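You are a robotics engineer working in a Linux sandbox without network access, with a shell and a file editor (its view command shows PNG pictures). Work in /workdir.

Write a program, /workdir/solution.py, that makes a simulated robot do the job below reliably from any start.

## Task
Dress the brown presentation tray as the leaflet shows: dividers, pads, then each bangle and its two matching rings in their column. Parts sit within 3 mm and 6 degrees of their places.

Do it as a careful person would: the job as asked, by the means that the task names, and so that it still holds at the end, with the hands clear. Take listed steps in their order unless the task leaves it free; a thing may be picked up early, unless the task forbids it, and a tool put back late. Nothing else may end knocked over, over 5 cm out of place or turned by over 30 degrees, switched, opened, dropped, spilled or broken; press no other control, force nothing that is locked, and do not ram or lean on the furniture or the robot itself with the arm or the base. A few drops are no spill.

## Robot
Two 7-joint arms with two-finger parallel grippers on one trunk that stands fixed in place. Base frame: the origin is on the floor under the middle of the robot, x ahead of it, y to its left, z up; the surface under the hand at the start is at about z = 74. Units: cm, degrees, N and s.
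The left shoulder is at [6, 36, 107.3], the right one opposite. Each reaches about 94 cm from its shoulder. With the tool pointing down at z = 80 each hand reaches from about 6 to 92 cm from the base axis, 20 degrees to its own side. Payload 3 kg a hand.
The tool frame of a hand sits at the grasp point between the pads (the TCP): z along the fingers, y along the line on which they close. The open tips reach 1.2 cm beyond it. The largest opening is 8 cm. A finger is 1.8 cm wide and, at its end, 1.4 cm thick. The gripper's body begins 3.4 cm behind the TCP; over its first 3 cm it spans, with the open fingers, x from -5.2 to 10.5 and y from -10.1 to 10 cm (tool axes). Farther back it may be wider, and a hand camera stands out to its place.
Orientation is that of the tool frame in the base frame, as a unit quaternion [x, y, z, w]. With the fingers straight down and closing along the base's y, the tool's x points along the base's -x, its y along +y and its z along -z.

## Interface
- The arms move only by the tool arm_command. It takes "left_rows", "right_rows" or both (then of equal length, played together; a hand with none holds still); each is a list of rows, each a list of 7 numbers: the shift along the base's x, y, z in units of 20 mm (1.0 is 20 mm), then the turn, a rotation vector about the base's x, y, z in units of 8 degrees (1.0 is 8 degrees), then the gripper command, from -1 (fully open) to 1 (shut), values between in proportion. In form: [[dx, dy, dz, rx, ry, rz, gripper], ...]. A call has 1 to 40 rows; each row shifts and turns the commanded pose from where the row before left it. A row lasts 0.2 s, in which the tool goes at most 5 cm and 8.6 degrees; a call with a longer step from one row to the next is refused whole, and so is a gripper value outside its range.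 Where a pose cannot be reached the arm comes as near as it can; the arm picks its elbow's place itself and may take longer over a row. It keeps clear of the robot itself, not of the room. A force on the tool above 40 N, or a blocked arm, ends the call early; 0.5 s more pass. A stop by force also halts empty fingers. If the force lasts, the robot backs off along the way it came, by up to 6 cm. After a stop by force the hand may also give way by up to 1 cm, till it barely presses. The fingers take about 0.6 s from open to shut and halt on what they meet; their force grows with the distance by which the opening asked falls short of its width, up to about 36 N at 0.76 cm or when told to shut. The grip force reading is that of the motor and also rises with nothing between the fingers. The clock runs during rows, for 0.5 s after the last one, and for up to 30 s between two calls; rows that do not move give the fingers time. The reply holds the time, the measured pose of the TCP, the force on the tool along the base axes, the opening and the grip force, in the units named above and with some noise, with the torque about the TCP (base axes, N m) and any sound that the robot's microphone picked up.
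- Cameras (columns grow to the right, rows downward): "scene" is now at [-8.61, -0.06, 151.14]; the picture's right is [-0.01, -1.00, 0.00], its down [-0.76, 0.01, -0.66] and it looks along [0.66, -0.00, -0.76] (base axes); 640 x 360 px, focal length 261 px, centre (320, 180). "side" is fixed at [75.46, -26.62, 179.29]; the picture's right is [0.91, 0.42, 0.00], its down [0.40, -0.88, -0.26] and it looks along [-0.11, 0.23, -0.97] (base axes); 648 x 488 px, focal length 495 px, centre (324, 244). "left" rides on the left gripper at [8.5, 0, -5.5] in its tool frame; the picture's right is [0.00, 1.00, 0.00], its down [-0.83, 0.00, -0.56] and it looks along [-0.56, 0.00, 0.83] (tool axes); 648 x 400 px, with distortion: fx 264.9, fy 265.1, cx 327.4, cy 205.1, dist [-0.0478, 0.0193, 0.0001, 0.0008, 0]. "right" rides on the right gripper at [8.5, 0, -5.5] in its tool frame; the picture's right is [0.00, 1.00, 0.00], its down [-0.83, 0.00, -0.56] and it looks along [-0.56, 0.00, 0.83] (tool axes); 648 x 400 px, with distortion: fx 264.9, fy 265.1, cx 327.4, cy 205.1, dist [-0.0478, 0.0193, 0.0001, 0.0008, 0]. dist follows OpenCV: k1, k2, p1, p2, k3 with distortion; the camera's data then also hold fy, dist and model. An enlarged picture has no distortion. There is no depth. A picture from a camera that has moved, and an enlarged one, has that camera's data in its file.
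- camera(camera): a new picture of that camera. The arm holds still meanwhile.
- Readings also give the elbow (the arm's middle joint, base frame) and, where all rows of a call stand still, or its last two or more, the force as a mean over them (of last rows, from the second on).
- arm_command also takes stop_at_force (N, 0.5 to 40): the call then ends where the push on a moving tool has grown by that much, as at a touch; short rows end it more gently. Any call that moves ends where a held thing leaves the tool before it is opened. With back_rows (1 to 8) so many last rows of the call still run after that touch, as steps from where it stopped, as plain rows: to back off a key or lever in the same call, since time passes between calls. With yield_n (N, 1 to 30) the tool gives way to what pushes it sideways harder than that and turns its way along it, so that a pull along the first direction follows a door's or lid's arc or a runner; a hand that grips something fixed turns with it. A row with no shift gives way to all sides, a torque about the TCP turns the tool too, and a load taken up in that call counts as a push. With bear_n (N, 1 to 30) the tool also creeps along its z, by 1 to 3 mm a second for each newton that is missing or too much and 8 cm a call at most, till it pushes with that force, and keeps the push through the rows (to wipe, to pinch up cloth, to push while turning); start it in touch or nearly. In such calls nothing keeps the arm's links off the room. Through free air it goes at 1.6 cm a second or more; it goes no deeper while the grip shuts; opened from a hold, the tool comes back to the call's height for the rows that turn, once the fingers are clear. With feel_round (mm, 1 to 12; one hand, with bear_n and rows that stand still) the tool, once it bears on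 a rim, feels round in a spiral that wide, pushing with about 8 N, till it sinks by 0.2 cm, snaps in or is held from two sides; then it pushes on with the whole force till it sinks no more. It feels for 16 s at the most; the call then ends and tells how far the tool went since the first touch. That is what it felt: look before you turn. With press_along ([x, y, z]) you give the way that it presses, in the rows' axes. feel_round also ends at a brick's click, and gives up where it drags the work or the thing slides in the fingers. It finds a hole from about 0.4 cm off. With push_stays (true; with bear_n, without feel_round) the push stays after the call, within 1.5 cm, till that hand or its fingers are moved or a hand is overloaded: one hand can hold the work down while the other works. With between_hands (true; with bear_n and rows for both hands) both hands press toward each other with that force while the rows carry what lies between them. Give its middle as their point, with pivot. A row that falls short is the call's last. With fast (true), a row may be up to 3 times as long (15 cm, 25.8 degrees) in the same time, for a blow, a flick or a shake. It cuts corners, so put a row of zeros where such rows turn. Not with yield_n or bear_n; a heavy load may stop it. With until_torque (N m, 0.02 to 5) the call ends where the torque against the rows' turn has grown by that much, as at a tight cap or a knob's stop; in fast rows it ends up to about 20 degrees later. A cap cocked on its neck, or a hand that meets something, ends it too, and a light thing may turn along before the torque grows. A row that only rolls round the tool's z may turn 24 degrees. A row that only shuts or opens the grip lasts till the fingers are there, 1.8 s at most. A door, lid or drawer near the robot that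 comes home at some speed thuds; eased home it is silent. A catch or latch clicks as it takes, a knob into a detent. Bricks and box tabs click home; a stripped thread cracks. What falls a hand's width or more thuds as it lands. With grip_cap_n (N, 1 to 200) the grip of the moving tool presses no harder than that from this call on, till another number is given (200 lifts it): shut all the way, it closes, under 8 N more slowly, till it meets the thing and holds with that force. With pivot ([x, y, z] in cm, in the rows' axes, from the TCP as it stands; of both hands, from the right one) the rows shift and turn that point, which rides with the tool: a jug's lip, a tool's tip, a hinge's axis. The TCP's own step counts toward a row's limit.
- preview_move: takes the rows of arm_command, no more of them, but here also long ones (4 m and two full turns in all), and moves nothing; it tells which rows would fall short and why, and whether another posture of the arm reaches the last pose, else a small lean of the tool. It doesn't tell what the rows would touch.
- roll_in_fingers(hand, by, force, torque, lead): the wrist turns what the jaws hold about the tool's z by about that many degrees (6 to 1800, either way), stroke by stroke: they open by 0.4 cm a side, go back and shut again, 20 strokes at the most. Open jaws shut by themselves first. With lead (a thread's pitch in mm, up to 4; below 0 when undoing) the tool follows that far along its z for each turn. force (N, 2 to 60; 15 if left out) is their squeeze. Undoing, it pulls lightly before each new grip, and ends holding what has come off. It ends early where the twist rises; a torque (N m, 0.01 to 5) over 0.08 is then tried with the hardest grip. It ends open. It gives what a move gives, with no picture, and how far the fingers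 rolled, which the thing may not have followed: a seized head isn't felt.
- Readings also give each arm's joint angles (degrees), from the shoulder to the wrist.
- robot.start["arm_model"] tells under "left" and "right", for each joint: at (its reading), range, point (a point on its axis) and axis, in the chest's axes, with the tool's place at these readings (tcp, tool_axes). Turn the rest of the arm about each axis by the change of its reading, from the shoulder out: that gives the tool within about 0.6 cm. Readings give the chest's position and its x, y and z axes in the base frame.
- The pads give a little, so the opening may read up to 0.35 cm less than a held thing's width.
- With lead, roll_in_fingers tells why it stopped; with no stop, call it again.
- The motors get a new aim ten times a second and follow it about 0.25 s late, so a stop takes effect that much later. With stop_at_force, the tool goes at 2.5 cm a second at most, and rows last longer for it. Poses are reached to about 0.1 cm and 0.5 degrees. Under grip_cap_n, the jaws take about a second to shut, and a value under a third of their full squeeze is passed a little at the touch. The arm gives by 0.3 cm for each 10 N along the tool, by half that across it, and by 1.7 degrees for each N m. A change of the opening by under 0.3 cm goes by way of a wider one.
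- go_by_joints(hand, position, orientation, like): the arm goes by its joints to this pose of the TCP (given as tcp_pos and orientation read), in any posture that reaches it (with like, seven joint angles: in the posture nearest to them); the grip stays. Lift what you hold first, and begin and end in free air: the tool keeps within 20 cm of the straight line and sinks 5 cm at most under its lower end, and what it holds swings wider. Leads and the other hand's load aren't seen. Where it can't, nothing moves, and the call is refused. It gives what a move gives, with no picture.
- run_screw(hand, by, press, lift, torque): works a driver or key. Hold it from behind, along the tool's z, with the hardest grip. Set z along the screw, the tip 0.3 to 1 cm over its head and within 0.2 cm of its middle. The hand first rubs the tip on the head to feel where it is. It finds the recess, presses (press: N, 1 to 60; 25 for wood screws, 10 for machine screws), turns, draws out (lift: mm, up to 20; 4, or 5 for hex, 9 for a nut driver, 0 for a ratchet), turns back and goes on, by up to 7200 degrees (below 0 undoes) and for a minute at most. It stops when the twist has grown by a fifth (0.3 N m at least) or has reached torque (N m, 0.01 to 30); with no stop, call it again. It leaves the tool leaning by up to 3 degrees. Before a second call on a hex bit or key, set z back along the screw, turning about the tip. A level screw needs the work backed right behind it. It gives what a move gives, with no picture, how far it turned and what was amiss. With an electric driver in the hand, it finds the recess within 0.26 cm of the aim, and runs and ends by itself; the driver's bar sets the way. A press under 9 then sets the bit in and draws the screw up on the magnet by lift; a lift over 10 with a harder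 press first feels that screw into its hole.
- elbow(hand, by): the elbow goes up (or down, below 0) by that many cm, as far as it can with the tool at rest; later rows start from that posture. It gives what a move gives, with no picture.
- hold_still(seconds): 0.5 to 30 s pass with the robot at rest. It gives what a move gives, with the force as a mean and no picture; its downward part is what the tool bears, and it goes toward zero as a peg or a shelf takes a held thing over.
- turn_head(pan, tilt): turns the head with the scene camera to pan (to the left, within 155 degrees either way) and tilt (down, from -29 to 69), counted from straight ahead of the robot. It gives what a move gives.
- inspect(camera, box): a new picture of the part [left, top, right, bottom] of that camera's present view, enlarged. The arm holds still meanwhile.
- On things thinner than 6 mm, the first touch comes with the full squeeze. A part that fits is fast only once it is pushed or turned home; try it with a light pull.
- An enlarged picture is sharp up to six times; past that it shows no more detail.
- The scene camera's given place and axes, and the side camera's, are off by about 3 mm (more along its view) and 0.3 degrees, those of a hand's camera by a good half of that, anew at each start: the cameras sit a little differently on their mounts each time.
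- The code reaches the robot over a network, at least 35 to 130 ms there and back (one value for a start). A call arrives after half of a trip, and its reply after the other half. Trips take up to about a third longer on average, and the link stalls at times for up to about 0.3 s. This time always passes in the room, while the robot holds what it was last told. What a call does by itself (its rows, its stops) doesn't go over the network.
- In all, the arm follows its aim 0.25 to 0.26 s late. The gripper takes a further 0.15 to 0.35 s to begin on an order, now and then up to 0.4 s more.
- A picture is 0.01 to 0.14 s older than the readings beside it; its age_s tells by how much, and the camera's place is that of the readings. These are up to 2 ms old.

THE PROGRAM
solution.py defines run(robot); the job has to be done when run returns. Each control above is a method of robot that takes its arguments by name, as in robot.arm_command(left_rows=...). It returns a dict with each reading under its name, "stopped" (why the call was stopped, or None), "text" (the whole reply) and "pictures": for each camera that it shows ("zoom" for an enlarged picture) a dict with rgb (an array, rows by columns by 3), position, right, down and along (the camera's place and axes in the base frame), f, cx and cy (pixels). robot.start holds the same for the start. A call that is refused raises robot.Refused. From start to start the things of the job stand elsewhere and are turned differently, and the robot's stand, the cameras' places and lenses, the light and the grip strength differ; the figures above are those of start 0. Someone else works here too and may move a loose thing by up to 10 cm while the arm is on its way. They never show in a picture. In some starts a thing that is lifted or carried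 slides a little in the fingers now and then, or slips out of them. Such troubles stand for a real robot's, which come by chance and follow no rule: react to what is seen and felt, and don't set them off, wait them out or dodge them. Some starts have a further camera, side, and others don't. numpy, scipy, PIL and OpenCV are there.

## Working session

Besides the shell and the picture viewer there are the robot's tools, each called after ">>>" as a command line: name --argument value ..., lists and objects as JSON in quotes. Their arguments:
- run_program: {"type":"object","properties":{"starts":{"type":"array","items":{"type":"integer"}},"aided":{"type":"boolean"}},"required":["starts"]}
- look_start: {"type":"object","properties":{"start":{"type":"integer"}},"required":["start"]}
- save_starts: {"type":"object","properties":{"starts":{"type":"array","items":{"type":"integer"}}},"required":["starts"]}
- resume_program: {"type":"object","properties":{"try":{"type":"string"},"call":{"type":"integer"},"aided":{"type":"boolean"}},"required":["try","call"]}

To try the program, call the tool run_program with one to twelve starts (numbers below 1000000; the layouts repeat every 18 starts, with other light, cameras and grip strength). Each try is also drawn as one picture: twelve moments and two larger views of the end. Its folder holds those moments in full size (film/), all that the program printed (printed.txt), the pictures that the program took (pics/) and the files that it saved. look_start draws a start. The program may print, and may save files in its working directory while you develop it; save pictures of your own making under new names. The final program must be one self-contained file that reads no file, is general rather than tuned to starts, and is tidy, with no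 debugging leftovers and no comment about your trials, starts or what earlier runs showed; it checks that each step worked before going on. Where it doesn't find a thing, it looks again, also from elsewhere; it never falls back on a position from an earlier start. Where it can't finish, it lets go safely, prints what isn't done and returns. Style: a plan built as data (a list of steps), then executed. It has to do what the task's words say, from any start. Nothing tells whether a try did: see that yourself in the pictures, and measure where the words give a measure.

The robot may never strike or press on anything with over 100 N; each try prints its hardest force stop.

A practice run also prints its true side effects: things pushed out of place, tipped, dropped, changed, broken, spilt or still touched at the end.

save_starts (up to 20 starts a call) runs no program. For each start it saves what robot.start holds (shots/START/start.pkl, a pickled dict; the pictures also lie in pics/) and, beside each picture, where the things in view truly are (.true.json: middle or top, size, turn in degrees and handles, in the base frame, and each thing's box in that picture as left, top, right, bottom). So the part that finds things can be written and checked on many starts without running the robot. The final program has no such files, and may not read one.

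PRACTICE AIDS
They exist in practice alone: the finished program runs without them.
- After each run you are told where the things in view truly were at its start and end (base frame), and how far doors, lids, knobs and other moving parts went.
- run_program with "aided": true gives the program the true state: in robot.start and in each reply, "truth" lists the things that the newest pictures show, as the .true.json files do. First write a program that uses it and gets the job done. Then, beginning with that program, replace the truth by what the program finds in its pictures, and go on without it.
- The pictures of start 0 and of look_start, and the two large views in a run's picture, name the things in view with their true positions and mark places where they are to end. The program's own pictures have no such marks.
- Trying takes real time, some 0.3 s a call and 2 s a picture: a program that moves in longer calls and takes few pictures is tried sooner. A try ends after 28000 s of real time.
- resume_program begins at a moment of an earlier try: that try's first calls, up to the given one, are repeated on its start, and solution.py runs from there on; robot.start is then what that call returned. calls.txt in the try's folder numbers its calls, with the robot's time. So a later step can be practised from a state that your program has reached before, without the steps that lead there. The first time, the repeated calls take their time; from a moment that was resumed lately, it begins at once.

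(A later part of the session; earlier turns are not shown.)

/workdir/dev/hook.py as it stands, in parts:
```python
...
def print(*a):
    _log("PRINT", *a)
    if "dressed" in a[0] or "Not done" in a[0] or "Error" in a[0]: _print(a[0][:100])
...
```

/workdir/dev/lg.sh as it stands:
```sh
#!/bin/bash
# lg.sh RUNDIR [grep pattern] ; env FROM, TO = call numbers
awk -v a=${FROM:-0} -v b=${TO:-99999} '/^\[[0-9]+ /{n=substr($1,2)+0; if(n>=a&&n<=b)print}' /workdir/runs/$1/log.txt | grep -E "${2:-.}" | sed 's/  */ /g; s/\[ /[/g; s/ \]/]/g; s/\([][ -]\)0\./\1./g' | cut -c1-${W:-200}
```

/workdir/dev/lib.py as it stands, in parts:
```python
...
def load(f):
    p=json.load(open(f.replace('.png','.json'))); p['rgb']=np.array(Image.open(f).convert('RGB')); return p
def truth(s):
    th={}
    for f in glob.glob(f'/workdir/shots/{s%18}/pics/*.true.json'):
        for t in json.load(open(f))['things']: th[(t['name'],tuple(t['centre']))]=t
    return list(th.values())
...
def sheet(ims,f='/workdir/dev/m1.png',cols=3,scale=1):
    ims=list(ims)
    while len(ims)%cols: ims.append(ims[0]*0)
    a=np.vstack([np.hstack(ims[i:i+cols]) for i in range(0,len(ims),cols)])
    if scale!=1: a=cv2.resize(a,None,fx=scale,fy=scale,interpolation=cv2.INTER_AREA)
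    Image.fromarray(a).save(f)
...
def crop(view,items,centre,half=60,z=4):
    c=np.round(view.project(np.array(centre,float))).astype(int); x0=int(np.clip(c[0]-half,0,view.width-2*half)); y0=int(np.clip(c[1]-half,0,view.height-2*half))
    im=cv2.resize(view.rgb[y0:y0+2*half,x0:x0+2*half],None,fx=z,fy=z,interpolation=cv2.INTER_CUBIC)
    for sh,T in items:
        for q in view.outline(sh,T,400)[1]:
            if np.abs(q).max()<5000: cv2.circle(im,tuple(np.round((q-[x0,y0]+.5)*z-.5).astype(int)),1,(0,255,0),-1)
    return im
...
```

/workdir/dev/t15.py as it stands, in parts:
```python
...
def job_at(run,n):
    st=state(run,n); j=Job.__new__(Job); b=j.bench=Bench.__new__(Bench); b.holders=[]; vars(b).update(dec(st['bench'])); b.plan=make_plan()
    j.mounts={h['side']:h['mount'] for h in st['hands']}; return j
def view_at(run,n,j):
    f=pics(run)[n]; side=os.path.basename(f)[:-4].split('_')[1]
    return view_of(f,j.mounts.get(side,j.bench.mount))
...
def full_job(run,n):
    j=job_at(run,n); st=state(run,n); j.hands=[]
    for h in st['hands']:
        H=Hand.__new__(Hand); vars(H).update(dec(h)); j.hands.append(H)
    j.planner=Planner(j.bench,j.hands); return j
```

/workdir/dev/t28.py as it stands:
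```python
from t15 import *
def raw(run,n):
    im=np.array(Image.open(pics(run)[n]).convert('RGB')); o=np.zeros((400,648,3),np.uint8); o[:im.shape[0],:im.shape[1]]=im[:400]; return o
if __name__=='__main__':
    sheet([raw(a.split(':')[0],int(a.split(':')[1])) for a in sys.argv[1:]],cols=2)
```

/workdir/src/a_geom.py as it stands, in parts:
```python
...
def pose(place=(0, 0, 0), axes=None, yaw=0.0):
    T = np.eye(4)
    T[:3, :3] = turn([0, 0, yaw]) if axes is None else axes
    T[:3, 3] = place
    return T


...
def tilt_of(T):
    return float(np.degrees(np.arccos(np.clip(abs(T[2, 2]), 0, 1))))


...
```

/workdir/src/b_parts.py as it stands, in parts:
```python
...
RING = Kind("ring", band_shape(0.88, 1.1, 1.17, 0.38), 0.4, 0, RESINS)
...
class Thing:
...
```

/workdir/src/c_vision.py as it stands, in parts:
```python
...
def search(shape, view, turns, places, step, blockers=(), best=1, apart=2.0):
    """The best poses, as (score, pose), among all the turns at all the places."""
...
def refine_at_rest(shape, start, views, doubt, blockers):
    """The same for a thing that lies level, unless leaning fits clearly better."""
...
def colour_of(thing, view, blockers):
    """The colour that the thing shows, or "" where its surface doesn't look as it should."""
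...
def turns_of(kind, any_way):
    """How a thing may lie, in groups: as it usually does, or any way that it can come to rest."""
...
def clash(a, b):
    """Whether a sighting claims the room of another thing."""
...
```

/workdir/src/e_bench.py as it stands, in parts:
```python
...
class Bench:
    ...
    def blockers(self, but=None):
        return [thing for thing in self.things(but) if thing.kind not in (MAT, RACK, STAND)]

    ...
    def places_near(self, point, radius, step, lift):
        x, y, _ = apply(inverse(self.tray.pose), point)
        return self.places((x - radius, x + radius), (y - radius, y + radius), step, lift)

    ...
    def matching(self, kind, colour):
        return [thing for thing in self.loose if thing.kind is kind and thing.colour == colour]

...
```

>>> run_program --starts '[11,12,14,17,1]' --aided true

```text
start 11: the program ran to its end; ended at 929 s after 516 calls; force stops 0; side effects: none; picture: runs/015_start11/film.png
truly, at the start (base frame, cm): long divider middle [76.9, -32.5, 76.5], turned -90.0 degrees; short divider middle [70.5, -32.5, 76.5], turned -90.0 degrees; short divider middle [73.7, -32.5, 76.5], turned -90.0 degrees; bangle pad middle [56.0, 23.1, 76.6], turned -90.0 degrees; red resin bangle middle [83.2, 37.0, 74.8], turned 97.0 degrees; ring pad middle [48.6, 34.3, 76.6], turned -151.0 degrees; yellow resin ring middle [60.5, -28.5, 76.4], turned -90.0 degrees; yellow resin ring middle [55.5, -23.5, 76.4], turned -90.0 degrees; bangle pad middle [65.0, 13.7, 76.6], turned -90.0 degrees; green resin bangle middle [74.3, 32.5, 75.8], turned -90.0 degrees; ring pad middle [84.3, 25.4, 76.5], turned 120.0 degrees; red resin ring middle [55.5, -33.5, 76.4], turned -90.0 degrees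; red resin ring middle [60.5, -23.5, 76.4], turned -90.0 degrees; bangle pad middle [46.2, 21.8, 75.6], turned 47.0 degrees; yellow resin bangle middle [74.3, 23.5, 75.8], turned -90.0 degrees; ring pad middle [45.8, 1.7, 76.0], turned 36.0 degrees
truly, at the end (base frame, cm): long divider middle [66.9, -5.0, 76.7], turned -90.0 degrees; short divider middle [66.9, -1.3, 76.7], turned -180.0 degrees; short divider middle [66.9, -8.8, 76.7], turned -180.0 degrees; bangle pad middle [63.2, -5.0, 77.1], turned -90.0 degrees; red resin bangle middle [70.5, 2.5, 77.3], turned 98.0 degrees; ring pad middle [63.2, -12.6, 77.5], turned -90.0 degrees; yellow resin ring middle [70.6, -6.8, 76.9], turned -85.0 degrees; yellow resin ring middle [70.6, -3.2, 76.9], turned -88.0 degrees; bangle pad middle [70.6, 2.5, 77.1], turned -90.0 degrees; green resin bangle middle [70.6, -12.5, 77.3], turned -120.0 degrees; ring pad middle [70.6, -5.0, 77.5], turned 90.0 degrees; red resin ring middle [63.0, 0.6, 76.9], turned -92.0 degrees; red resin ring middle [62.9, 4.3, 76.9], turned -175.0 degrees; bangle pad middle [70.7, -12.5, 77.1], turned 90.0 degrees; yellow resin bangle middle [63.1, -5.1, 77.3], turned -90.0 degrees; ring pad middle [63.0, 2.4, 77.5], turned 91.0 degrees
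The tray is dressed.

start 12: the program ran to its end; ended at 952 s after 499 calls; force stops 0; side effects: none; picture: runs/015_start12/film.png
truly, at the start (base frame, cm): long divider middle [81.9, -27.5, 76.5], turned -90.0 degrees; short divider middle [75.5, -27.5, 76.5], turned -90.0 degrees; short divider middle [78.7, -27.5, 76.5], turned -90.0 degrees; bangle pad middle [61.0, 28.1, 76.6], turned -90.0 degrees; red resin bangle middle [52.2, 7.4, 74.8], turned 14.0 degrees; ring pad middle [57.2, 38.7, 77.0], turned -58.0 degrees; yellow resin ring middle [65.5, -23.5, 76.4], turned -90.0 degrees; yellow resin ring middle [60.5, -18.5, 76.4], turned -90.0 degrees; bangle pad middle [69.4, 24.9, 76.6], turned 0.0 degrees; green resin bangle middle [89.2, 36.3, 74.8], turned -99.0 degrees; ring pad middle [51.1, 25.4, 76.0], turned -95.0 degrees; red resin ring middle [60.5, -28.5, 76.4], turned -90.0 degrees; red resin ring middle [65.5, -18.5, 76.4], turned -90.0 degrees; bangle pad middle [72.2, 40.3, 76.6], turned 149.0 degrees; yellow resin bangle middle [80.4, 18.4, 75.8], turned -131.0 degrees; ring pad middle [54.5, -5.8, 76.7], turned -9.0 degrees
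truly, at the end (base frame, cm): long divider middle [72.3, -0.6, 76.7], turned -91.0 degrees; short divider middle [72.4, 3.2, 76.7], turned 179.0 degrees; short divider middle [72.4, -4.3, 76.7], turned 179.0 degrees; bangle pad middle [68.7, -0.5, 77.1], turned -91.0 degrees; red resin bangle middle [76.2, 6.9, 77.3], turned -17.0 degrees; ring pad middle [68.5, -8.0, 77.5], turned -90.0 degrees; yellow resin ring middle [76.0, -2.5, 76.9], turned -90.0 degrees; yellow resin ring middle [76.1, 1.1, 76.9], turned -91.0 degrees; bangle pad middle [76.2, 7.0, 77.1], turned -1.0 degrees; green resin bangle middle [76.0, -8.0, 77.3], turned -130.0 degrees; ring pad middle [76.0, -0.6, 77.5], turned -91.0 degrees; red resin ring middle [68.6, 5.1, 76.9], turned -91.0 degrees; red resin ring middle [68.6, 8.8, 76.9], turned -91.0 degrees; bangle pad middle [76.1, -8.1, 77.1], turned 90.0 degrees; yellow resin bangle middle [68.6, -0.5, 77.3], turned -131.0 degrees; ring pad middle [68.6, 7.0, 77.5], turned -91.0 degrees
The tray is dressed.

start 14: the program ran to its end; ended at 1137 s after 576 calls; force stops 0; side effects: none; picture: runs/015_start14/film.png
truly, at the start (base frame, cm): long divider middle [81.9, -32.5, 76.5], turned -90.0 degrees; short divider middle [75.5, -32.5, 76.5], turned -90.0 degrees; short divider middle [78.7, -32.5, 76.5], turned -90.0 degrees; bangle pad middle [61.0, 23.1, 76.6], turned -90.0 degrees; red resin bangle middle [79.3, 14.5, 75.8], turned -90.0 degrees; ring pad middle [53.3, 33.6, 76.6], turned 106.0 degrees; yellow resin ring middle [65.5, -28.5, 76.4], turned -90.0 degrees; yellow resin ring middle [60.5, -23.5, 76.4], turned -90.0 degrees; bangle pad middle [70.0, 13.7, 76.6], turned -90.0 degrees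; green resin bangle middle [88.1, 34.6, 74.8], turned -133.0 degrees; ring pad middle [70.0, 23.1, 77.0], turned -90.0 degrees; red resin ring middle [60.5, -33.5, 76.4], turned -90.0 degrees; red resin ring middle [65.5, -23.5, 76.4], turned -90.0 degrees; bangle pad middle [64.4, 34.2, 76.6], turned -19.0 degrees; yellow resin bangle middle [80.5, 25.2, 75.8], turned 87.0 degrees; ring pad middle [52.4, -8.4, 76.5], turned 56.0 degrees
truly, at the end (base frame, cm): long divider middle [72.6, -4.9, 76.7], turned -90.0 degrees; short divider middle [72.5, -1.1, 76.7], turned -180.0 degrees; short divider middle [72.6, -8.7, 76.7], turned -180.0 degrees; bangle pad middle [68.8, -4.9, 77.1], turned -90.0 degrees; red resin bangle middle [76.3, 2.7, 77.3], turned -90.0 degrees; ring pad middle [68.9, -12.5, 77.5], turned 90.0 degrees; yellow resin ring middle [65.5, -28.5, 76.4], turned -90.0 degrees; yellow resin ring middle [60.5, -23.5, 76.4], turned -90.0 degrees; bangle pad middle [76.3, 2.7, 77.1], turned -90.0 degrees; green resin bangle middle [76.4, -12.5, 77.3], turned -163.0 degrees; ring pad middle [76.3, -4.8, 77.5], turned -90.0 degrees; red resin ring middle [68.7, 4.4, 76.9], turned -90.0 degrees; red resin ring middle [66.6, -15.2, 77.4], turned -89.0 degrees; bangle pad middle [76.4, -12.4, 77.1], turned 1.0 degrees; yellow resin bangle middle [68.9, -4.9, 77.3], turned 90.0 degrees; ring pad middle [68.8, 2.6, 77.5], turned 91.0 degrees

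start 17: the program ran to its end; ended at 947 s after 504 calls; force stops 0; side effects: none; picture: runs/015_start17/film.png
truly, at the start (base frame, cm): long divider middle [81.9, -22.5, 76.5], turned -90.0 degrees; short divider middle [75.5, -22.5, 76.5], turned -90.0 degrees; short divider middle [78.7, -22.5, 76.5], turned -90.0 degrees; bangle pad middle [57.0, 27.6, 76.6], turned 5.0 degrees; red resin bangle middle [80.6, 23.6, 75.8], turned -50.0 degrees; ring pad middle [58.0, 44.7, 77.0], turned 42.0 degrees; yellow resin ring middle [65.5, -18.5, 76.4], turned -90.0 degrees; yellow resin ring middle [60.5, -13.5, 76.4], turned -90.0 degrees; bangle pad middle [68.5, 29.8, 76.6], turned -69.0 degrees; green resin bangle middle [85.7, 42.8, 75.5], turned -110.0 degrees; ring pad middle [53.9, 13.7, 76.7], turned -38.0 degrees; red resin ring middle [60.5, -23.5, 76.4], turned -90.0 degrees; red resin ring middle [65.5, -13.5, 76.4], turned -90.0 degrees; bangle pad middle [69.2, 45.0, 76.6], turned -104.0 degrees; yellow resin bangle middle [79.3, 33.5, 75.8], turned -90.0 degrees; ring pad middle [57.9, -5.2, 77.0], turned -136.0 degrees
truly, at the end (base frame, cm): long divider middle [72.4, 5.0, 76.7], turned -90.0 degrees; short divider middle [72.4, 8.8, 76.7], turned 180.0 degrees; short divider middle [72.3, 1.3, 76.7], turned 180.0 degrees; bangle pad middle [68.6, 5.1, 77.1], turned -1.0 degrees; red resin bangle middle [76.1, 12.6, 77.3], turned -50.0 degrees; ring pad middle [68.7, -2.4, 77.5], turned 90.0 degrees; yellow resin ring middle [76.1, 3.2, 76.9], turned -60.0 degrees; yellow resin ring middle [76.1, 6.7, 76.9], turned -90.0 degrees; bangle pad middle [76.2, 12.6, 77.1], turned -90.0 degrees; green resin bangle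 middle [76.0, -2.5, 77.3], turned -139.0 degrees; ring pad middle [68.7, 12.6, 77.5], turned -91.0 degrees; red resin ring middle [68.6, 10.8, 76.9], turned -90.0 degrees; red resin ring middle [68.7, 14.4, 76.9], turned -90.0 degrees; bangle pad middle [76.0, -2.4, 77.1], turned 180.0 degrees; yellow resin bangle middle [68.5, 5.1, 77.3], turned -90.0 degrees; ring pad middle [76.1, 5.0, 77.5], turned -91.0 degrees

start 1: the program ran to its end; ended at 901 s after 460 calls; force stops 0; side effects: none; picture: runs/015_start1/film.png
truly, at the start (base frame, cm): long divider middle [86.9, -22.5, 76.5], turned -90.0 degrees; short divider middle [80.5, -22.5, 76.5], turned -90.0 degrees; short divider middle [83.7, -22.5, 76.5], turned -90.0 degrees; bangle pad middle [55.9, 21.4, 75.6], turned -121.0 degrees; red resin bangle middle [86.4, 26.3, 75.8], turned -57.0 degrees; ring pad middle [55.8, 35.3, 76.0], turned 104.0 degrees; yellow resin ring middle [70.5, -18.5, 76.4], turned -90.0 degrees; yellow resin ring middle [65.5, -13.5, 76.4], turned -90.0 degrees; bangle pad middle [62.9, 8.3, 76.6], turned 45.0 degrees; green resin bangle middle [84.3, 42.5, 75.8], turned -90.0 degrees; ring pad middle [75.0, 33.1, 77.0], turned -90.0 degrees; red resin ring middle [65.5, -23.5, 76.4], turned -90.0 degrees; red resin ring middle [70.5, -13.5, 76.4], turned -90.0 degrees; bangle pad middle [75.0, 42.5, 76.6], turned -90.0 degrees; yellow resin bangle middle [92.6, 39.5, 75.3], turned 91.0 degrees; ring pad middle [66.0, 23.7, 77.0], turned -90.0 degrees
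truly, at the end (base frame, cm): long divider middle [77.8, 4.9, 76.7], turned -90.0 degrees; short divider middle [77.7, 8.7, 76.7], turned -180.0 degrees; short divider middle [77.8, 1.2, 76.7], turned -180.0 degrees; bangle pad middle [74.0, 4.9, 77.1], turned -90.0 degrees; red resin bangle middle [81.5, 12.4, 77.3], turned -95.0 degrees; ring pad middle [74.0, -2.6, 77.5], turned 90.0 degrees; yellow resin ring middle [70.6, -18.5, 76.4], turned -90.0 degrees; yellow resin ring middle [65.6, -13.5, 76.4], turned -90.0 degrees; bangle pad middle [81.4, 12.4, 77.1], turned 0.0 degrees; green resin bangle middle [81.6, -2.6, 77.3], turned -120.0 degrees; ring pad middle [81.5, 5.0, 77.5], turned -90.0 degrees; red resin ring middle [74.1, 14.3, 76.9], turned -134.0 degrees; red resin ring middle [71.8, -3.3, 76.9], turned -101.0 degrees; bangle pad middle [81.5, -2.6, 77.1], turned -90.0 degrees; yellow resin bangle middle [73.9, 5.1, 77.3], turned 121.0 degrees; ring pad middle [74.1, 12.5, 77.5], turned -90.0 degrees
```

```bash
cd /workdir; for s in 11 12 17; do echo == $s; W=140 dev/lg.sh 015_start$s 'TROUBLE|FORCED|in_place.*False|STOP|aside|RELAY|AGAIN|Error|line|review.*False|END' | grep -v PRINT | grep -v "forced drop" | head -50; done
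```

```text
== 11
[136 244s] FORCED DROP row 4 [57.22 18.48 83.89]
[176 311s] FORCED DROP row 6 [47.21 15. 83.9]
[230 413s] TROUBLE the fingers closed to .02 cm 
[293 542s] FORCED DROP row 3 [73.47 21.36 82.68]
[348 638s] FORCED DROP row 1 [60.34 -23.44 80.07]
[366 676s] TROUBLE the fingers met something on the way down 
[434 788s] FORCED DROP row 1 [60.33 -28.44 79.97]
[501 894s] AGAIN moved False [66.79 -4.99 75.52] yaw .5 tilt .0 [.65]
[508 908s] review red bangle False 2 [.44, .61] .56 [.32 .06 -.54 .22 -.19 -.] TRUE [-.15 .05 .]
[516 929s] END cpu 199.31565462
== 12
[147 281s] choose left cost 1.8/0.0 pick [72.08 40.46 77.88] yaw -75.2 tilt .2 put [51.12 -18.12 76.88] yaw -45.4 tilt .0 RELAY 
[156 299s] FORCED DROP row 2 [72.12 40.29 79.82]
[159 303s] TROUBLE it slipped out of the fingers 
[163 307s] choose left cost 1.7/0.0 pick [72.15 40.49 77.72] yaw 14.3 tilt .3 put [51.12 -18.12 76.88] yaw -45.4 tilt .0 RELAY 
[173 340s] aside [51.12 -18.05 74.07] yaw -90.3 tilt .2
[393 710s] FORCED DROP row 2 [60.29 -23.59 81.79]
[430 804s] FORCED DROP row 2 [65.29 -28.56 81.73]
[448 855s] TROUBLE the fingers met something on the way down 
[470 892s] AGAIN moved False [72.34 -.64 75.48] yaw -.6 tilt .5 [.66]
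[477 907s] review red bangle False 2 [.52, .57] .44 [-.28 -.14 . .04 -.09 -.] TRUE [.02 .02 .]
[484 923s] review green bangle False 2 [.48, .53] .43 [-.35 .12 . -.04 -.03 .] TRUE [.08 .11 .]
[491 936s] review right yellow ring False 2 [.45, .72] .15 [-.33 -.08 .39 -.59 -3.14 .] TRUE [-.02 -.08 .]
[499 952s] END cpu 208.026451459
== 17
[116 220s] FORCED DROP row 1 [68.43 29.75 81.87]
[148 274s] FORCED DROP row 3 [57.97 25.5 83.95]
[229 410s] FORCED DROP row 6 [58.94 33.92 83.86]
[297 542s] FORCED DROP row 2 [85.62 42.84 82.61]
[350 635s] FORCED DROP row 8 [63.76 -9.88 81.78]
[409 765s] FORCED DROP row 5 [68.69 -12.19 82.53]
[429 805s] TROUBLE the fingers met something on the way down 
[462 865s] FORCED DROP row 6 [64.5 -9.65 81.89]
[501 942s] FORCED DROP row 5 [66.63 -16.36 82.27]
[504 947s] END cpu 217.207995167
```

```bash
cd /workdir; for s in 14 1; do echo == $s; W=140 dev/lg.sh 015_start$s 'TROUBLE|FORCED|in_place.*False|STOP|aside|RELAY|AGAIN|Error|line|review.*False|END' | grep -v PRINT | grep -v "forced drop" | head -50; done; W=150 dev/lg.sh 015_start11 'review|head tray'
```

```text
== 14
[146 322s] FORCED DROP row 3 [61.6 20.76 84.]
[169 354s] choose left cost .9/0.0 pick [64.61 34.34 77.9] yaw -64.5 tilt .0 put [48.48 7.16 76.9] yaw -44.6 tilt .0 RELAY 
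[179 377s] aside [48.66 7.15 73.8] yaw -89.6 tilt .2
[215 441s] FORCED DROP row 2 [47.49 -2.62 83.58]
[266 557s] FORCED DROP row 8 [57.48 21.57 83.59]
[337 691s] TROUBLE the fingers met something on the way down 
[338 691s] choose left cost 4.3/1.6 pick [87.89 34.64 75.59] yaw 15.3 tilt 15.3 put [51.29 -4.96 76.22] yaw -14.6 tilt 16.0 RELAY 
[348 720s] aside [51.48 -5.08 74.84] yaw -14.7 tilt .2
[382 776s] FORCED DROP row 5 [66.29 -16.59 81.62]
[389 784s] TROUBLE it isn't where it was 
[464 924s] TROUBLE it isn't to be seen 
[521 1034s] TROUBLE it isn't where it was 
[576 1137s] TROUBLE it isn't to be seen 
[576 1137s] END cpu 302.066830316
== 1
[140 247s] choose left cost .6/0.0 pick [75.32 42.61 77.96] yaw -44.8 tilt .3 put [53.52 5.25 76.96] yaw -44.9 tilt .0 RELAY 
[150 273s] aside [53.49 5.23 74.07] yaw -90.2 tilt .1
[181 333s] FORCED DROP row 5 [69.9 19.97 83.82]
[213 405s] FORCED DROP row 4 [76.11 30.37 83.9]
[228 451s] STOP stopped in row 7 (left hand): the held thing left the tool; the commanded pose is now the measured one
[231 455s] TROUBLE stopped in row 7 (left hand): the held thing left the tool 
[260 527s] FORCED DROP row 2 [55.42 37.08 83.74]
[293 607s] FORCED DROP row 6 [82.96 17.3 82.65]
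[328 656s] TROUBLE the fingers met something on the way down 
[378 740s] FORCED DROP row 6 [71.66 -4.14 82.35]
[385 753s] TROUBLE it isn't where it was 
[460 901s] TROUBLE it isn't to be seen 
[460 901s] END cpu 270.698087251
[4 4s] head tray [67.82 -4.61 75.53] yaw .3 tilt .1 [.72]
[35 47s] head tray [67.82 -4.61 75.53] yaw .3 tilt .1 [.73]
[501 894s] head tray [66.75 -4.98 75.54] yaw .8 tilt .1 [.65]
[508 908s] review long divider True 2 [.59, .59] .47 [-.05 .02 -. -.01 .03 .1] TRUE [. .05 -.05]
[508 908s] review left short divider True 2 [.71, .71] .48 [. -.01 . -.01 . .08] TRUE [. . -.05]
[508 908s] review right short divider True 2 [.72, .7] .52 [-.14 .04 .07 -.01 .04 -.08] TRUE [. . -.05]
[508 908s] review left bangle pad True 2 [.68, .65] .33 [-.04 .01 -.01 .04 .01 -.65] TRUE [-.05 .05 -.04]
[508 908s] review middle bangle pad True 2 [.63, .65] .34 [-.07 .01 -. .03 -.03 .35] TRUE [.05 .05 -.04]
[508 908s] review right bangle pad True 2 [.69, .7] .34 [-.02 .02 .02 . -.02 -.17] TRUE [.05 .05 -.04]
[508 908s] review left ring pad True 2 [.62, .66] .54 [-.15 -.11 . -.11 .11 .4] TRUE [-.15 -.05 -.04]
[508 908s] review middle ring pad True 2 [.52, .55] .48 [-.09 -.03 -.01 -.03 .08 -.05] TRUE [-.05 .05 -.04]
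[508 908s] review right ring pad True 2 [.51, .61] .4 [-.12 -.07 .01 .02 -.02 -.19] TRUE [.05 -.05 -.04]
[508 908s] review red bangle False 2 [.44, .61] .56 [.32 .06 -.54 .22 -.19 -.] TRUE [-.15 .05 .]
[515 923s] review red bangle True 2 [.62, .63] .65 [.01 -.01 -.02 .14 .11 .] TRUE [-.15 .05 .]
[515 923s] review yellow bangle True 2 [.61, .62] .7 [-.11 -.08 .01 .02 .07 .] TRUE [-.05 -.05 .]
[515 923s] review green bangle True 2 [.47, .53] .51 [-.11 -.04 -.02 .19 .17 .] TRUE [-.05 .05 .]
[515 923s] review left red ring True 2 [.66, .72] .16 [-.14 .06 .01 . -.01 -.] TRUE [-.25 .05 .]
[515 923s] review right red ring True 2 [.58, .6] .15 [.08 .11 -. -. -. -.] TRUE [-.15 -.05 .]
[515 923s] review left yellow ring True 2 [.57, .61] .17 [-.05 .03 .01 . . -.] TRUE [-.05 .05 .]
[515 923s] review right yellow ring True 2 [.64, .7] .2 [-.13 .01 .01 -.01 .01 .] TRUE [-.05 .05 .]
[515 923s] review left green ring True 2 [.51, .53] .18 [-.06 . -. -.01 -. .] TRUE [7.45 3.95 .]
[515 923s] review right green ring True 2 [.45, .43] .14 [-.04 -.13 -. -.01 . .] TRUE [7.45 7.55 .]
```

```bash
cd /workdir; FROM=378 TO=395 W=150 dev/lg.sh 015_start14 | head -8;  FROM=374 TO=390 W=150 dev/lg.sh 015_start1 | head -8; echo; FROM=352 TO=372 W=150 dev/lg.sh 015_start11 'sight|near|choose|feel|took'; FROM=434 TO=456 W=150 dev/lg.sh 015_start12 'sight|near|choose|feel|took';  FROM=412 TO=436 W=150 dev/lg.sh 015_start17 'sight|near|choose|feel|took'; cd dev; python t28.py 015_start14:389 015_start1:385
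```

```text
[379 771s] feel False off [-.03 .21 -.12] f [.1 -.3 .5]
[380 772s] took w 2.3 err [.21 . -.08] f [.7 -.3 1.]
[382 776s] FORCED DROP row 5 [66.29 -16.59 81.62]
[385 780s] TROUBLE forced drop 
[385 780s] PRINT left red ring: forced drop
[385 780s] STEP left red ring cpu 151
[387 781s] elbow right [30.6 -34.57 128.91] [30.11 -33.42 129.3]
[389 784s] TROUBLE it isn't where it was 
[375 734s] feel False off [-.03 -.06 -.] f [.8 -.9 -.2]
[376 736s] took w 2.28 err [.04 -.05 -.01] f [. -.5 .2]
[378 740s] FORCED DROP row 6 [71.66 -4.14 82.35]
[381 744s] TROUBLE forced drop 
[381 744s] PRINT left red ring: forced drop
[381 744s] STEP left red ring cpu 214
[385 753s] TROUBLE it isn't where it was 
[385 753s] PRINT left red ring: it isn't where it was

[354 646s] sight [57.75 -21.36 75.93] yaw 90.5 tilt 32.6 q .66 est-true [-.35 -.06 .53] TILT 180 z 75.4
[355 646s] choose right cost 3.2/1.8 pick [57.39 -21.43 76.75] yaw 15.4 tilt 24.6 put [63.05 4.46 78.05] yaw 90.5 tilt 8.0 
[358 661s] sight [58.11 -21.5 75.79] yaw 90.5 tilt .1 q .54 est-true [.01 -.2 .39] TILT 180 z 75.4
[359 661s] choose right cost 1.9/1.0 pick [58.11 -21.5 76.69] yaw 15.5 tilt .1 put [63.05 4.33 77.92] yaw 90.5 tilt .0 
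[361 668s] near True [58.03 -21.27 75.39] yaw 90.5 tilt .1 [.68, .74] est-true [-.07 .03 -.01] TILT 180 z 75.4
[363 672s] feel True off [.06 .05 1.12] f [-1. .6 1.]
[367 676s] choose right cost 4.3/1.0 pick [58.03 -21.27 76.29] yaw 90.5 tilt .1 put [63.05 4.33 77.92] yaw 90.5 tilt .0 
[370 682s] sight [58.02 -21.28 75.38] yaw 90.5 tilt .0 q .69 est-true [-.08 .02 -.02] TILT 180 z 75.4
[372 687s] near True [58.05 -21.27 75.36] yaw 90.5 tilt .0 [.68, .67] est-true [-.05 .03 -.04] TILT 180 z 75.4
[436 812s] sight [69.83 -28.39 75.01] yaw 89.5 tilt 12.3 q .58 est-true [-6.27 -25.89 -1.89]
[437 812s] choose right cost 11.8/1.0 pick [69.65 -28.34 75.89] yaw 74.5 tilt 12.3 put [68.53 -9.9 77.91] yaw 89.5 tilt .2 
[440 829s] sight [69.56 -28.52 74.86] yaw 89.5 tilt .1 q .56 est-true [-6.54 -26.02 -2.04]
[441 829s] choose right cost 13.9/1.0 pick [69.56 -28.52 75.76] yaw 74.5 tilt .1 put [68.53 -9.9 77.91] yaw 89.5 tilt .2 
[443 846s] near True [69.21 -28.42 75.39] yaw 89.5 tilt .2 [.6, .61] est-true [-6.89 -25.92 -1.51]
[445 851s] feel True off [.11 .02 1.31] f [.8 -.4 1.3]
[449 855s] choose right cost 3.5/1.0 pick [69.21 -28.42 76.29] yaw 44.5 tilt .2 put [68.53 -9.9 77.91] yaw 89.5 tilt .2 
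[452 861s] sight [69.14 -28.43 75.36] yaw 89.5 tilt .0 q .51 est-true [-6.86 -25.93 -1.54]
[454 866s] near True [69.11 -28.39 75.43] yaw 89.5 tilt .2 [.57, .6] est-true [-6.89 -25.89 -1.47]
[456 871s] feel False off [.11 .04 -.05] f [-.1 .2 .4]
[416 773s] sight [68.77 -11.86 75.73] yaw 89.8 tilt 14.8 q .69 est-true [-.03 -.16 .33]
[418 784s] choose left cost 3.0/1.0 pick [68.56 -11.96 76.6] yaw -150.2 tilt 14.8 put [76.02 3.19 77.94] yaw -90.2 tilt .0 
[421 790s] sight [68.67 -11.69 75.6] yaw 89.8 tilt .0 q .58 est-true [-.13 .01 .2]
[422 790s] choose left cost 3.0/1.0 pick [68.67 -11.69 76.5] yaw -90.2 tilt .0 put [76.02 3.19 77.94] yaw -90.2 tilt .0 
[424 796s] near True [68.73 -11.78 75.46] yaw 89.8 tilt .3 [.63, .66] est-true [-.07 -.08 .06]
[426 801s] feel True off [.09 -.05 .87] f [-.5 -.2 .]
[430 805s] choose left cost 3.3/1.0 pick [68.73 -11.78 76.36] yaw -120.2 tilt .3 put [76.02 3.19 77.94] yaw -90.2 tilt .0 
[433 811s] sight [68.83 -11.77 75.35] yaw 89.8 tilt .1 q .66 est-true [.03 -.07 -.05]
[435 816s] near True [68.73 -11.72 75.51] yaw 89.8 tilt .1 [.71, .74] est-true [-.07 -.02 .11]
```

View /workdir/dev/m1.png

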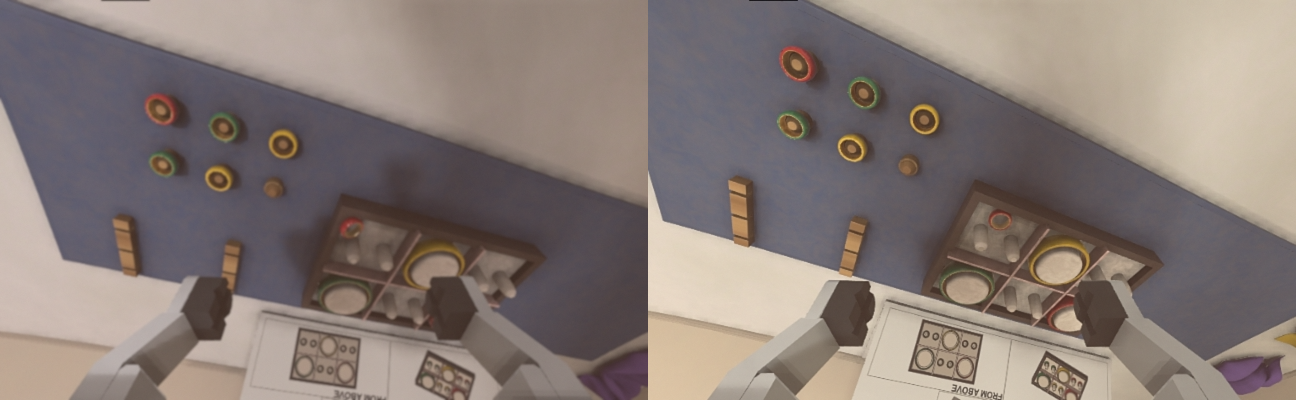

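```bash
cd /workdir/dev; cat > t30.py <<'E'
from t15 import *
def truths(run,n):
    T=pickle.load(open(f'/workdir/runs/{run}/truths.pkl','rb')); return T[max(k for k in T if k<=n)]
if __name__=='__main__':
  for run in ('015_start14','015_start1','015_start11'):
    j=job_at(run,60); tr=truth(int(run[9:]))
    for t in j.bench.loose:
        c=[np.array(x['centre']) for x in tr if x['name'].endswith(t.kind.name)]
        e=min((t.place-x for x in c),key=np.linalg.norm)
        if t.kind is RING and t.colour!='green': print(e,end=' ')
    print()
  ims=[]
  for run,n,c in (('015_start14',389,(66.6,-15.2,77.4)),('015_start1',385,(71.8,-3.3,76.9))):
    j=full_job(run,n); b=j.bench; v=view_at(run,n,j); th=min(b.matching(RING,'red'),key=lambda t:t.quality); print(th.place,th.quality,[t for t in truths(run,n) if 'red resin ring' in t['name'] and abs(t['centre'][0]-c[0])<1])
    bl=b.blockers(th)
    heaped=np.vstack([b.places_near(th.place,12,.3,.4+l) for l in (.5,2,3.5)]); heaped=heaped[np.linalg.norm(heaped[:,:2]-c[:2],axis=1)<3]
    for turns in turns_of(RING,True):
      for s,T in search(RING.shape,v,turns,heaped,.3,bl,2,1.17):
        f=refine_at_rest(RING.shape,T,[v],(.6,.6,.8,8,8,4),bl); t=Thing(RING,f.pose)
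        print(round(s,2),f.pose[:3,3],round(tilt_of(f.pose)),round(f.quality,2),round(f.seen,2),[o.kind.name for o in bl if clash(t,o)],colour_of(t,v,bl)); ims.append(crop(v,[(RING.shape,f.pose)],c,30,5))
  sheet(ims,cols=4)
E
python t30.py
```

```text
[ 0.22 -0.29 -0.34] [ 0.13 -0.22 -0.32] [ 0.2  -0.26 -0.35] [ 0.1  -0.29 -0.32] 
[ 0.55 -0.1  -0.17] [ 0.35 -0.02 -0.25] [ 0.34 -0.04 -0.24] [ 0.34 -0.03 -0.25] 
[ 0.3  -0.22 -0.3 ] [ 0.22 -0.19 -0.31] [ 0.26 -0.26 -0.3 ] [ 0.29 -0.17 -0.3 ] 
[ 66.15 -17.7   75.4 ] 0 [{'name': 'red resin ring', 'centre': [66.6, -15.2, 77.4], 'size': [2.4, 2.4, 0.8], 'yaw': -89.0, 'tilt': 25, 'foot_top_z': [76.5, 78.2]}]
0.46 [ 66.14 -15.74  77.82] 0 0.29 0.48 [] red
0.44 [ 67.3  -14.95  76.38] 12 0.4 0.25 [] red
0.5 [ 67.27 -15.15  76.32] 48 0.52 0.15 [] 
0.49 [ 66.06 -15.7   77.82] 45 0.29 0.39 [] red
[71.53 -5.75 75.96] 0 [{'name': 'red resin ring', 'centre': [71.7, -3.3, 76.9], 'size': [2.4, 2.4, 0.8], 'yaw': -101.0, 'tilt': 0, 'foot_top_z': [76.5, 77.3]}]
0.55 [71.97 -3.15 76.21] 0 0.0 0.0 [] 
0.52 [71.17 -3.64 77.93] 16 0.52 0.45 [] red
0.57 [72.12 -3.17 76.42] 51 0.71 0.18 [] 
0.55 [71.13 -3.76 77.9 ] 58 0.55 0.42 [] 
```

View /workdir/dev/m1.png

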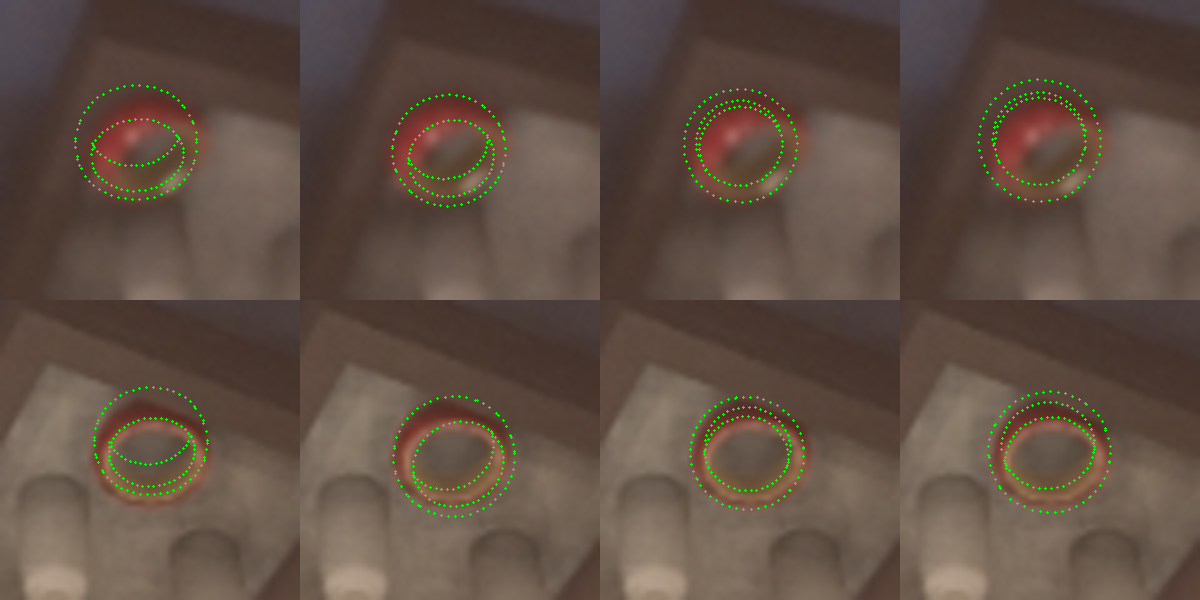

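```bash
cd /workdir/dev; cat > stats.py <<'E'
import re,sys,glob,numpy as np
np.set_printoptions(precision=2,suppress=True,linewidth=160)
D={}
for pat in sys.argv[1:]:
  for f in sorted(glob.glob(f'/workdir/runs/{pat}*/log.txt')):
    for l in open(f):
        m=re.match(r'\[\d+ \d+s\]   in_place (.*) (True|False) \[(.*?)\] q (\S+)(?: TRUE \[(.*)\])?',l)
        if m:
            k=m[1].split()[-1] if 'pad' not in m[1] else ' '.join(m[1].split()[-2:])
            e=np.array(m[3].split(),float); t=np.array(m[5].split(),float) if m[5] else np.full(3,np.nan)
            D.setdefault(k,[]).append((np.hypot(*e[:2]),np.hypot(*t[:2]) if np.hypot(*t[:2])<1 else np.nan,float(m[4]),m[2]=='True',abs(e[5])))
for k,v in D.items():
    v=np.array(v); print(k.ljust(11),len(v),'est',np.percentile(v[:,0],[50,90,100]),'true',np.nanpercentile(v[:,1],[50,90,100]),'q',np.percentile(v[:,2],[0,10,50]),'ok',v[:,3].mean().round(2),'yaw',v[:,4].max())
E
python stats.py 015; python stats.py 013 2>/dev/null
```

```text
divider     15 est [0.04 0.06 0.06] true [0.05 0.07 0.09] q [0.71 0.74 0.81] ok 1.0 yaw 0.17
bangle pad  15 est [0.05 0.08 0.09] true [0.07 0.16 0.16] q [0.7  0.71 0.81] ok 1.0 yaw 1.15
ring pad    15 est [0.13 0.17 0.18] true [0.07 0.14 0.16] q [0.52 0.56 0.63] ok 1.0 yaw 0.53
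bangle      15 est [0.05 0.11 0.17] true [0.11 0.17 0.21] q [0.49 0.57 0.66] ok 1.0 yaw 0.0
ring        19 est [0.09 0.15 0.16] true [0.07 0.16 0.17] q [0.51 0.54 0.64] ok 1.0 yaw 0.0
divider     18 est [0.04 0.06 0.08] true [0.01 0.04 0.06] q [0.78 0.78 0.81] ok 1.0 yaw 0.27
bangle pad  18 est [0.06 0.11 0.11] true [0.07 0.13 0.16] q [0.69 0.73 0.81] ok 1.0 yaw 1.09
ring pad    18 est [0.09 0.14 0.19] true [0.08 0.16 0.16] q [0.32 0.47 0.61] ok 1.0 yaw 0.73
bangle      14 est [0.06 0.12 0.24] true [0.09 0.17 0.21] q [0.48 0.51 0.59] ok 1.0 yaw 0.0
ring        17 est [0.09 0.21 0.22] true [0.05 0.2  0.21] q [0.48 0.51 0.56] ok 1.0 yaw 0.0
```

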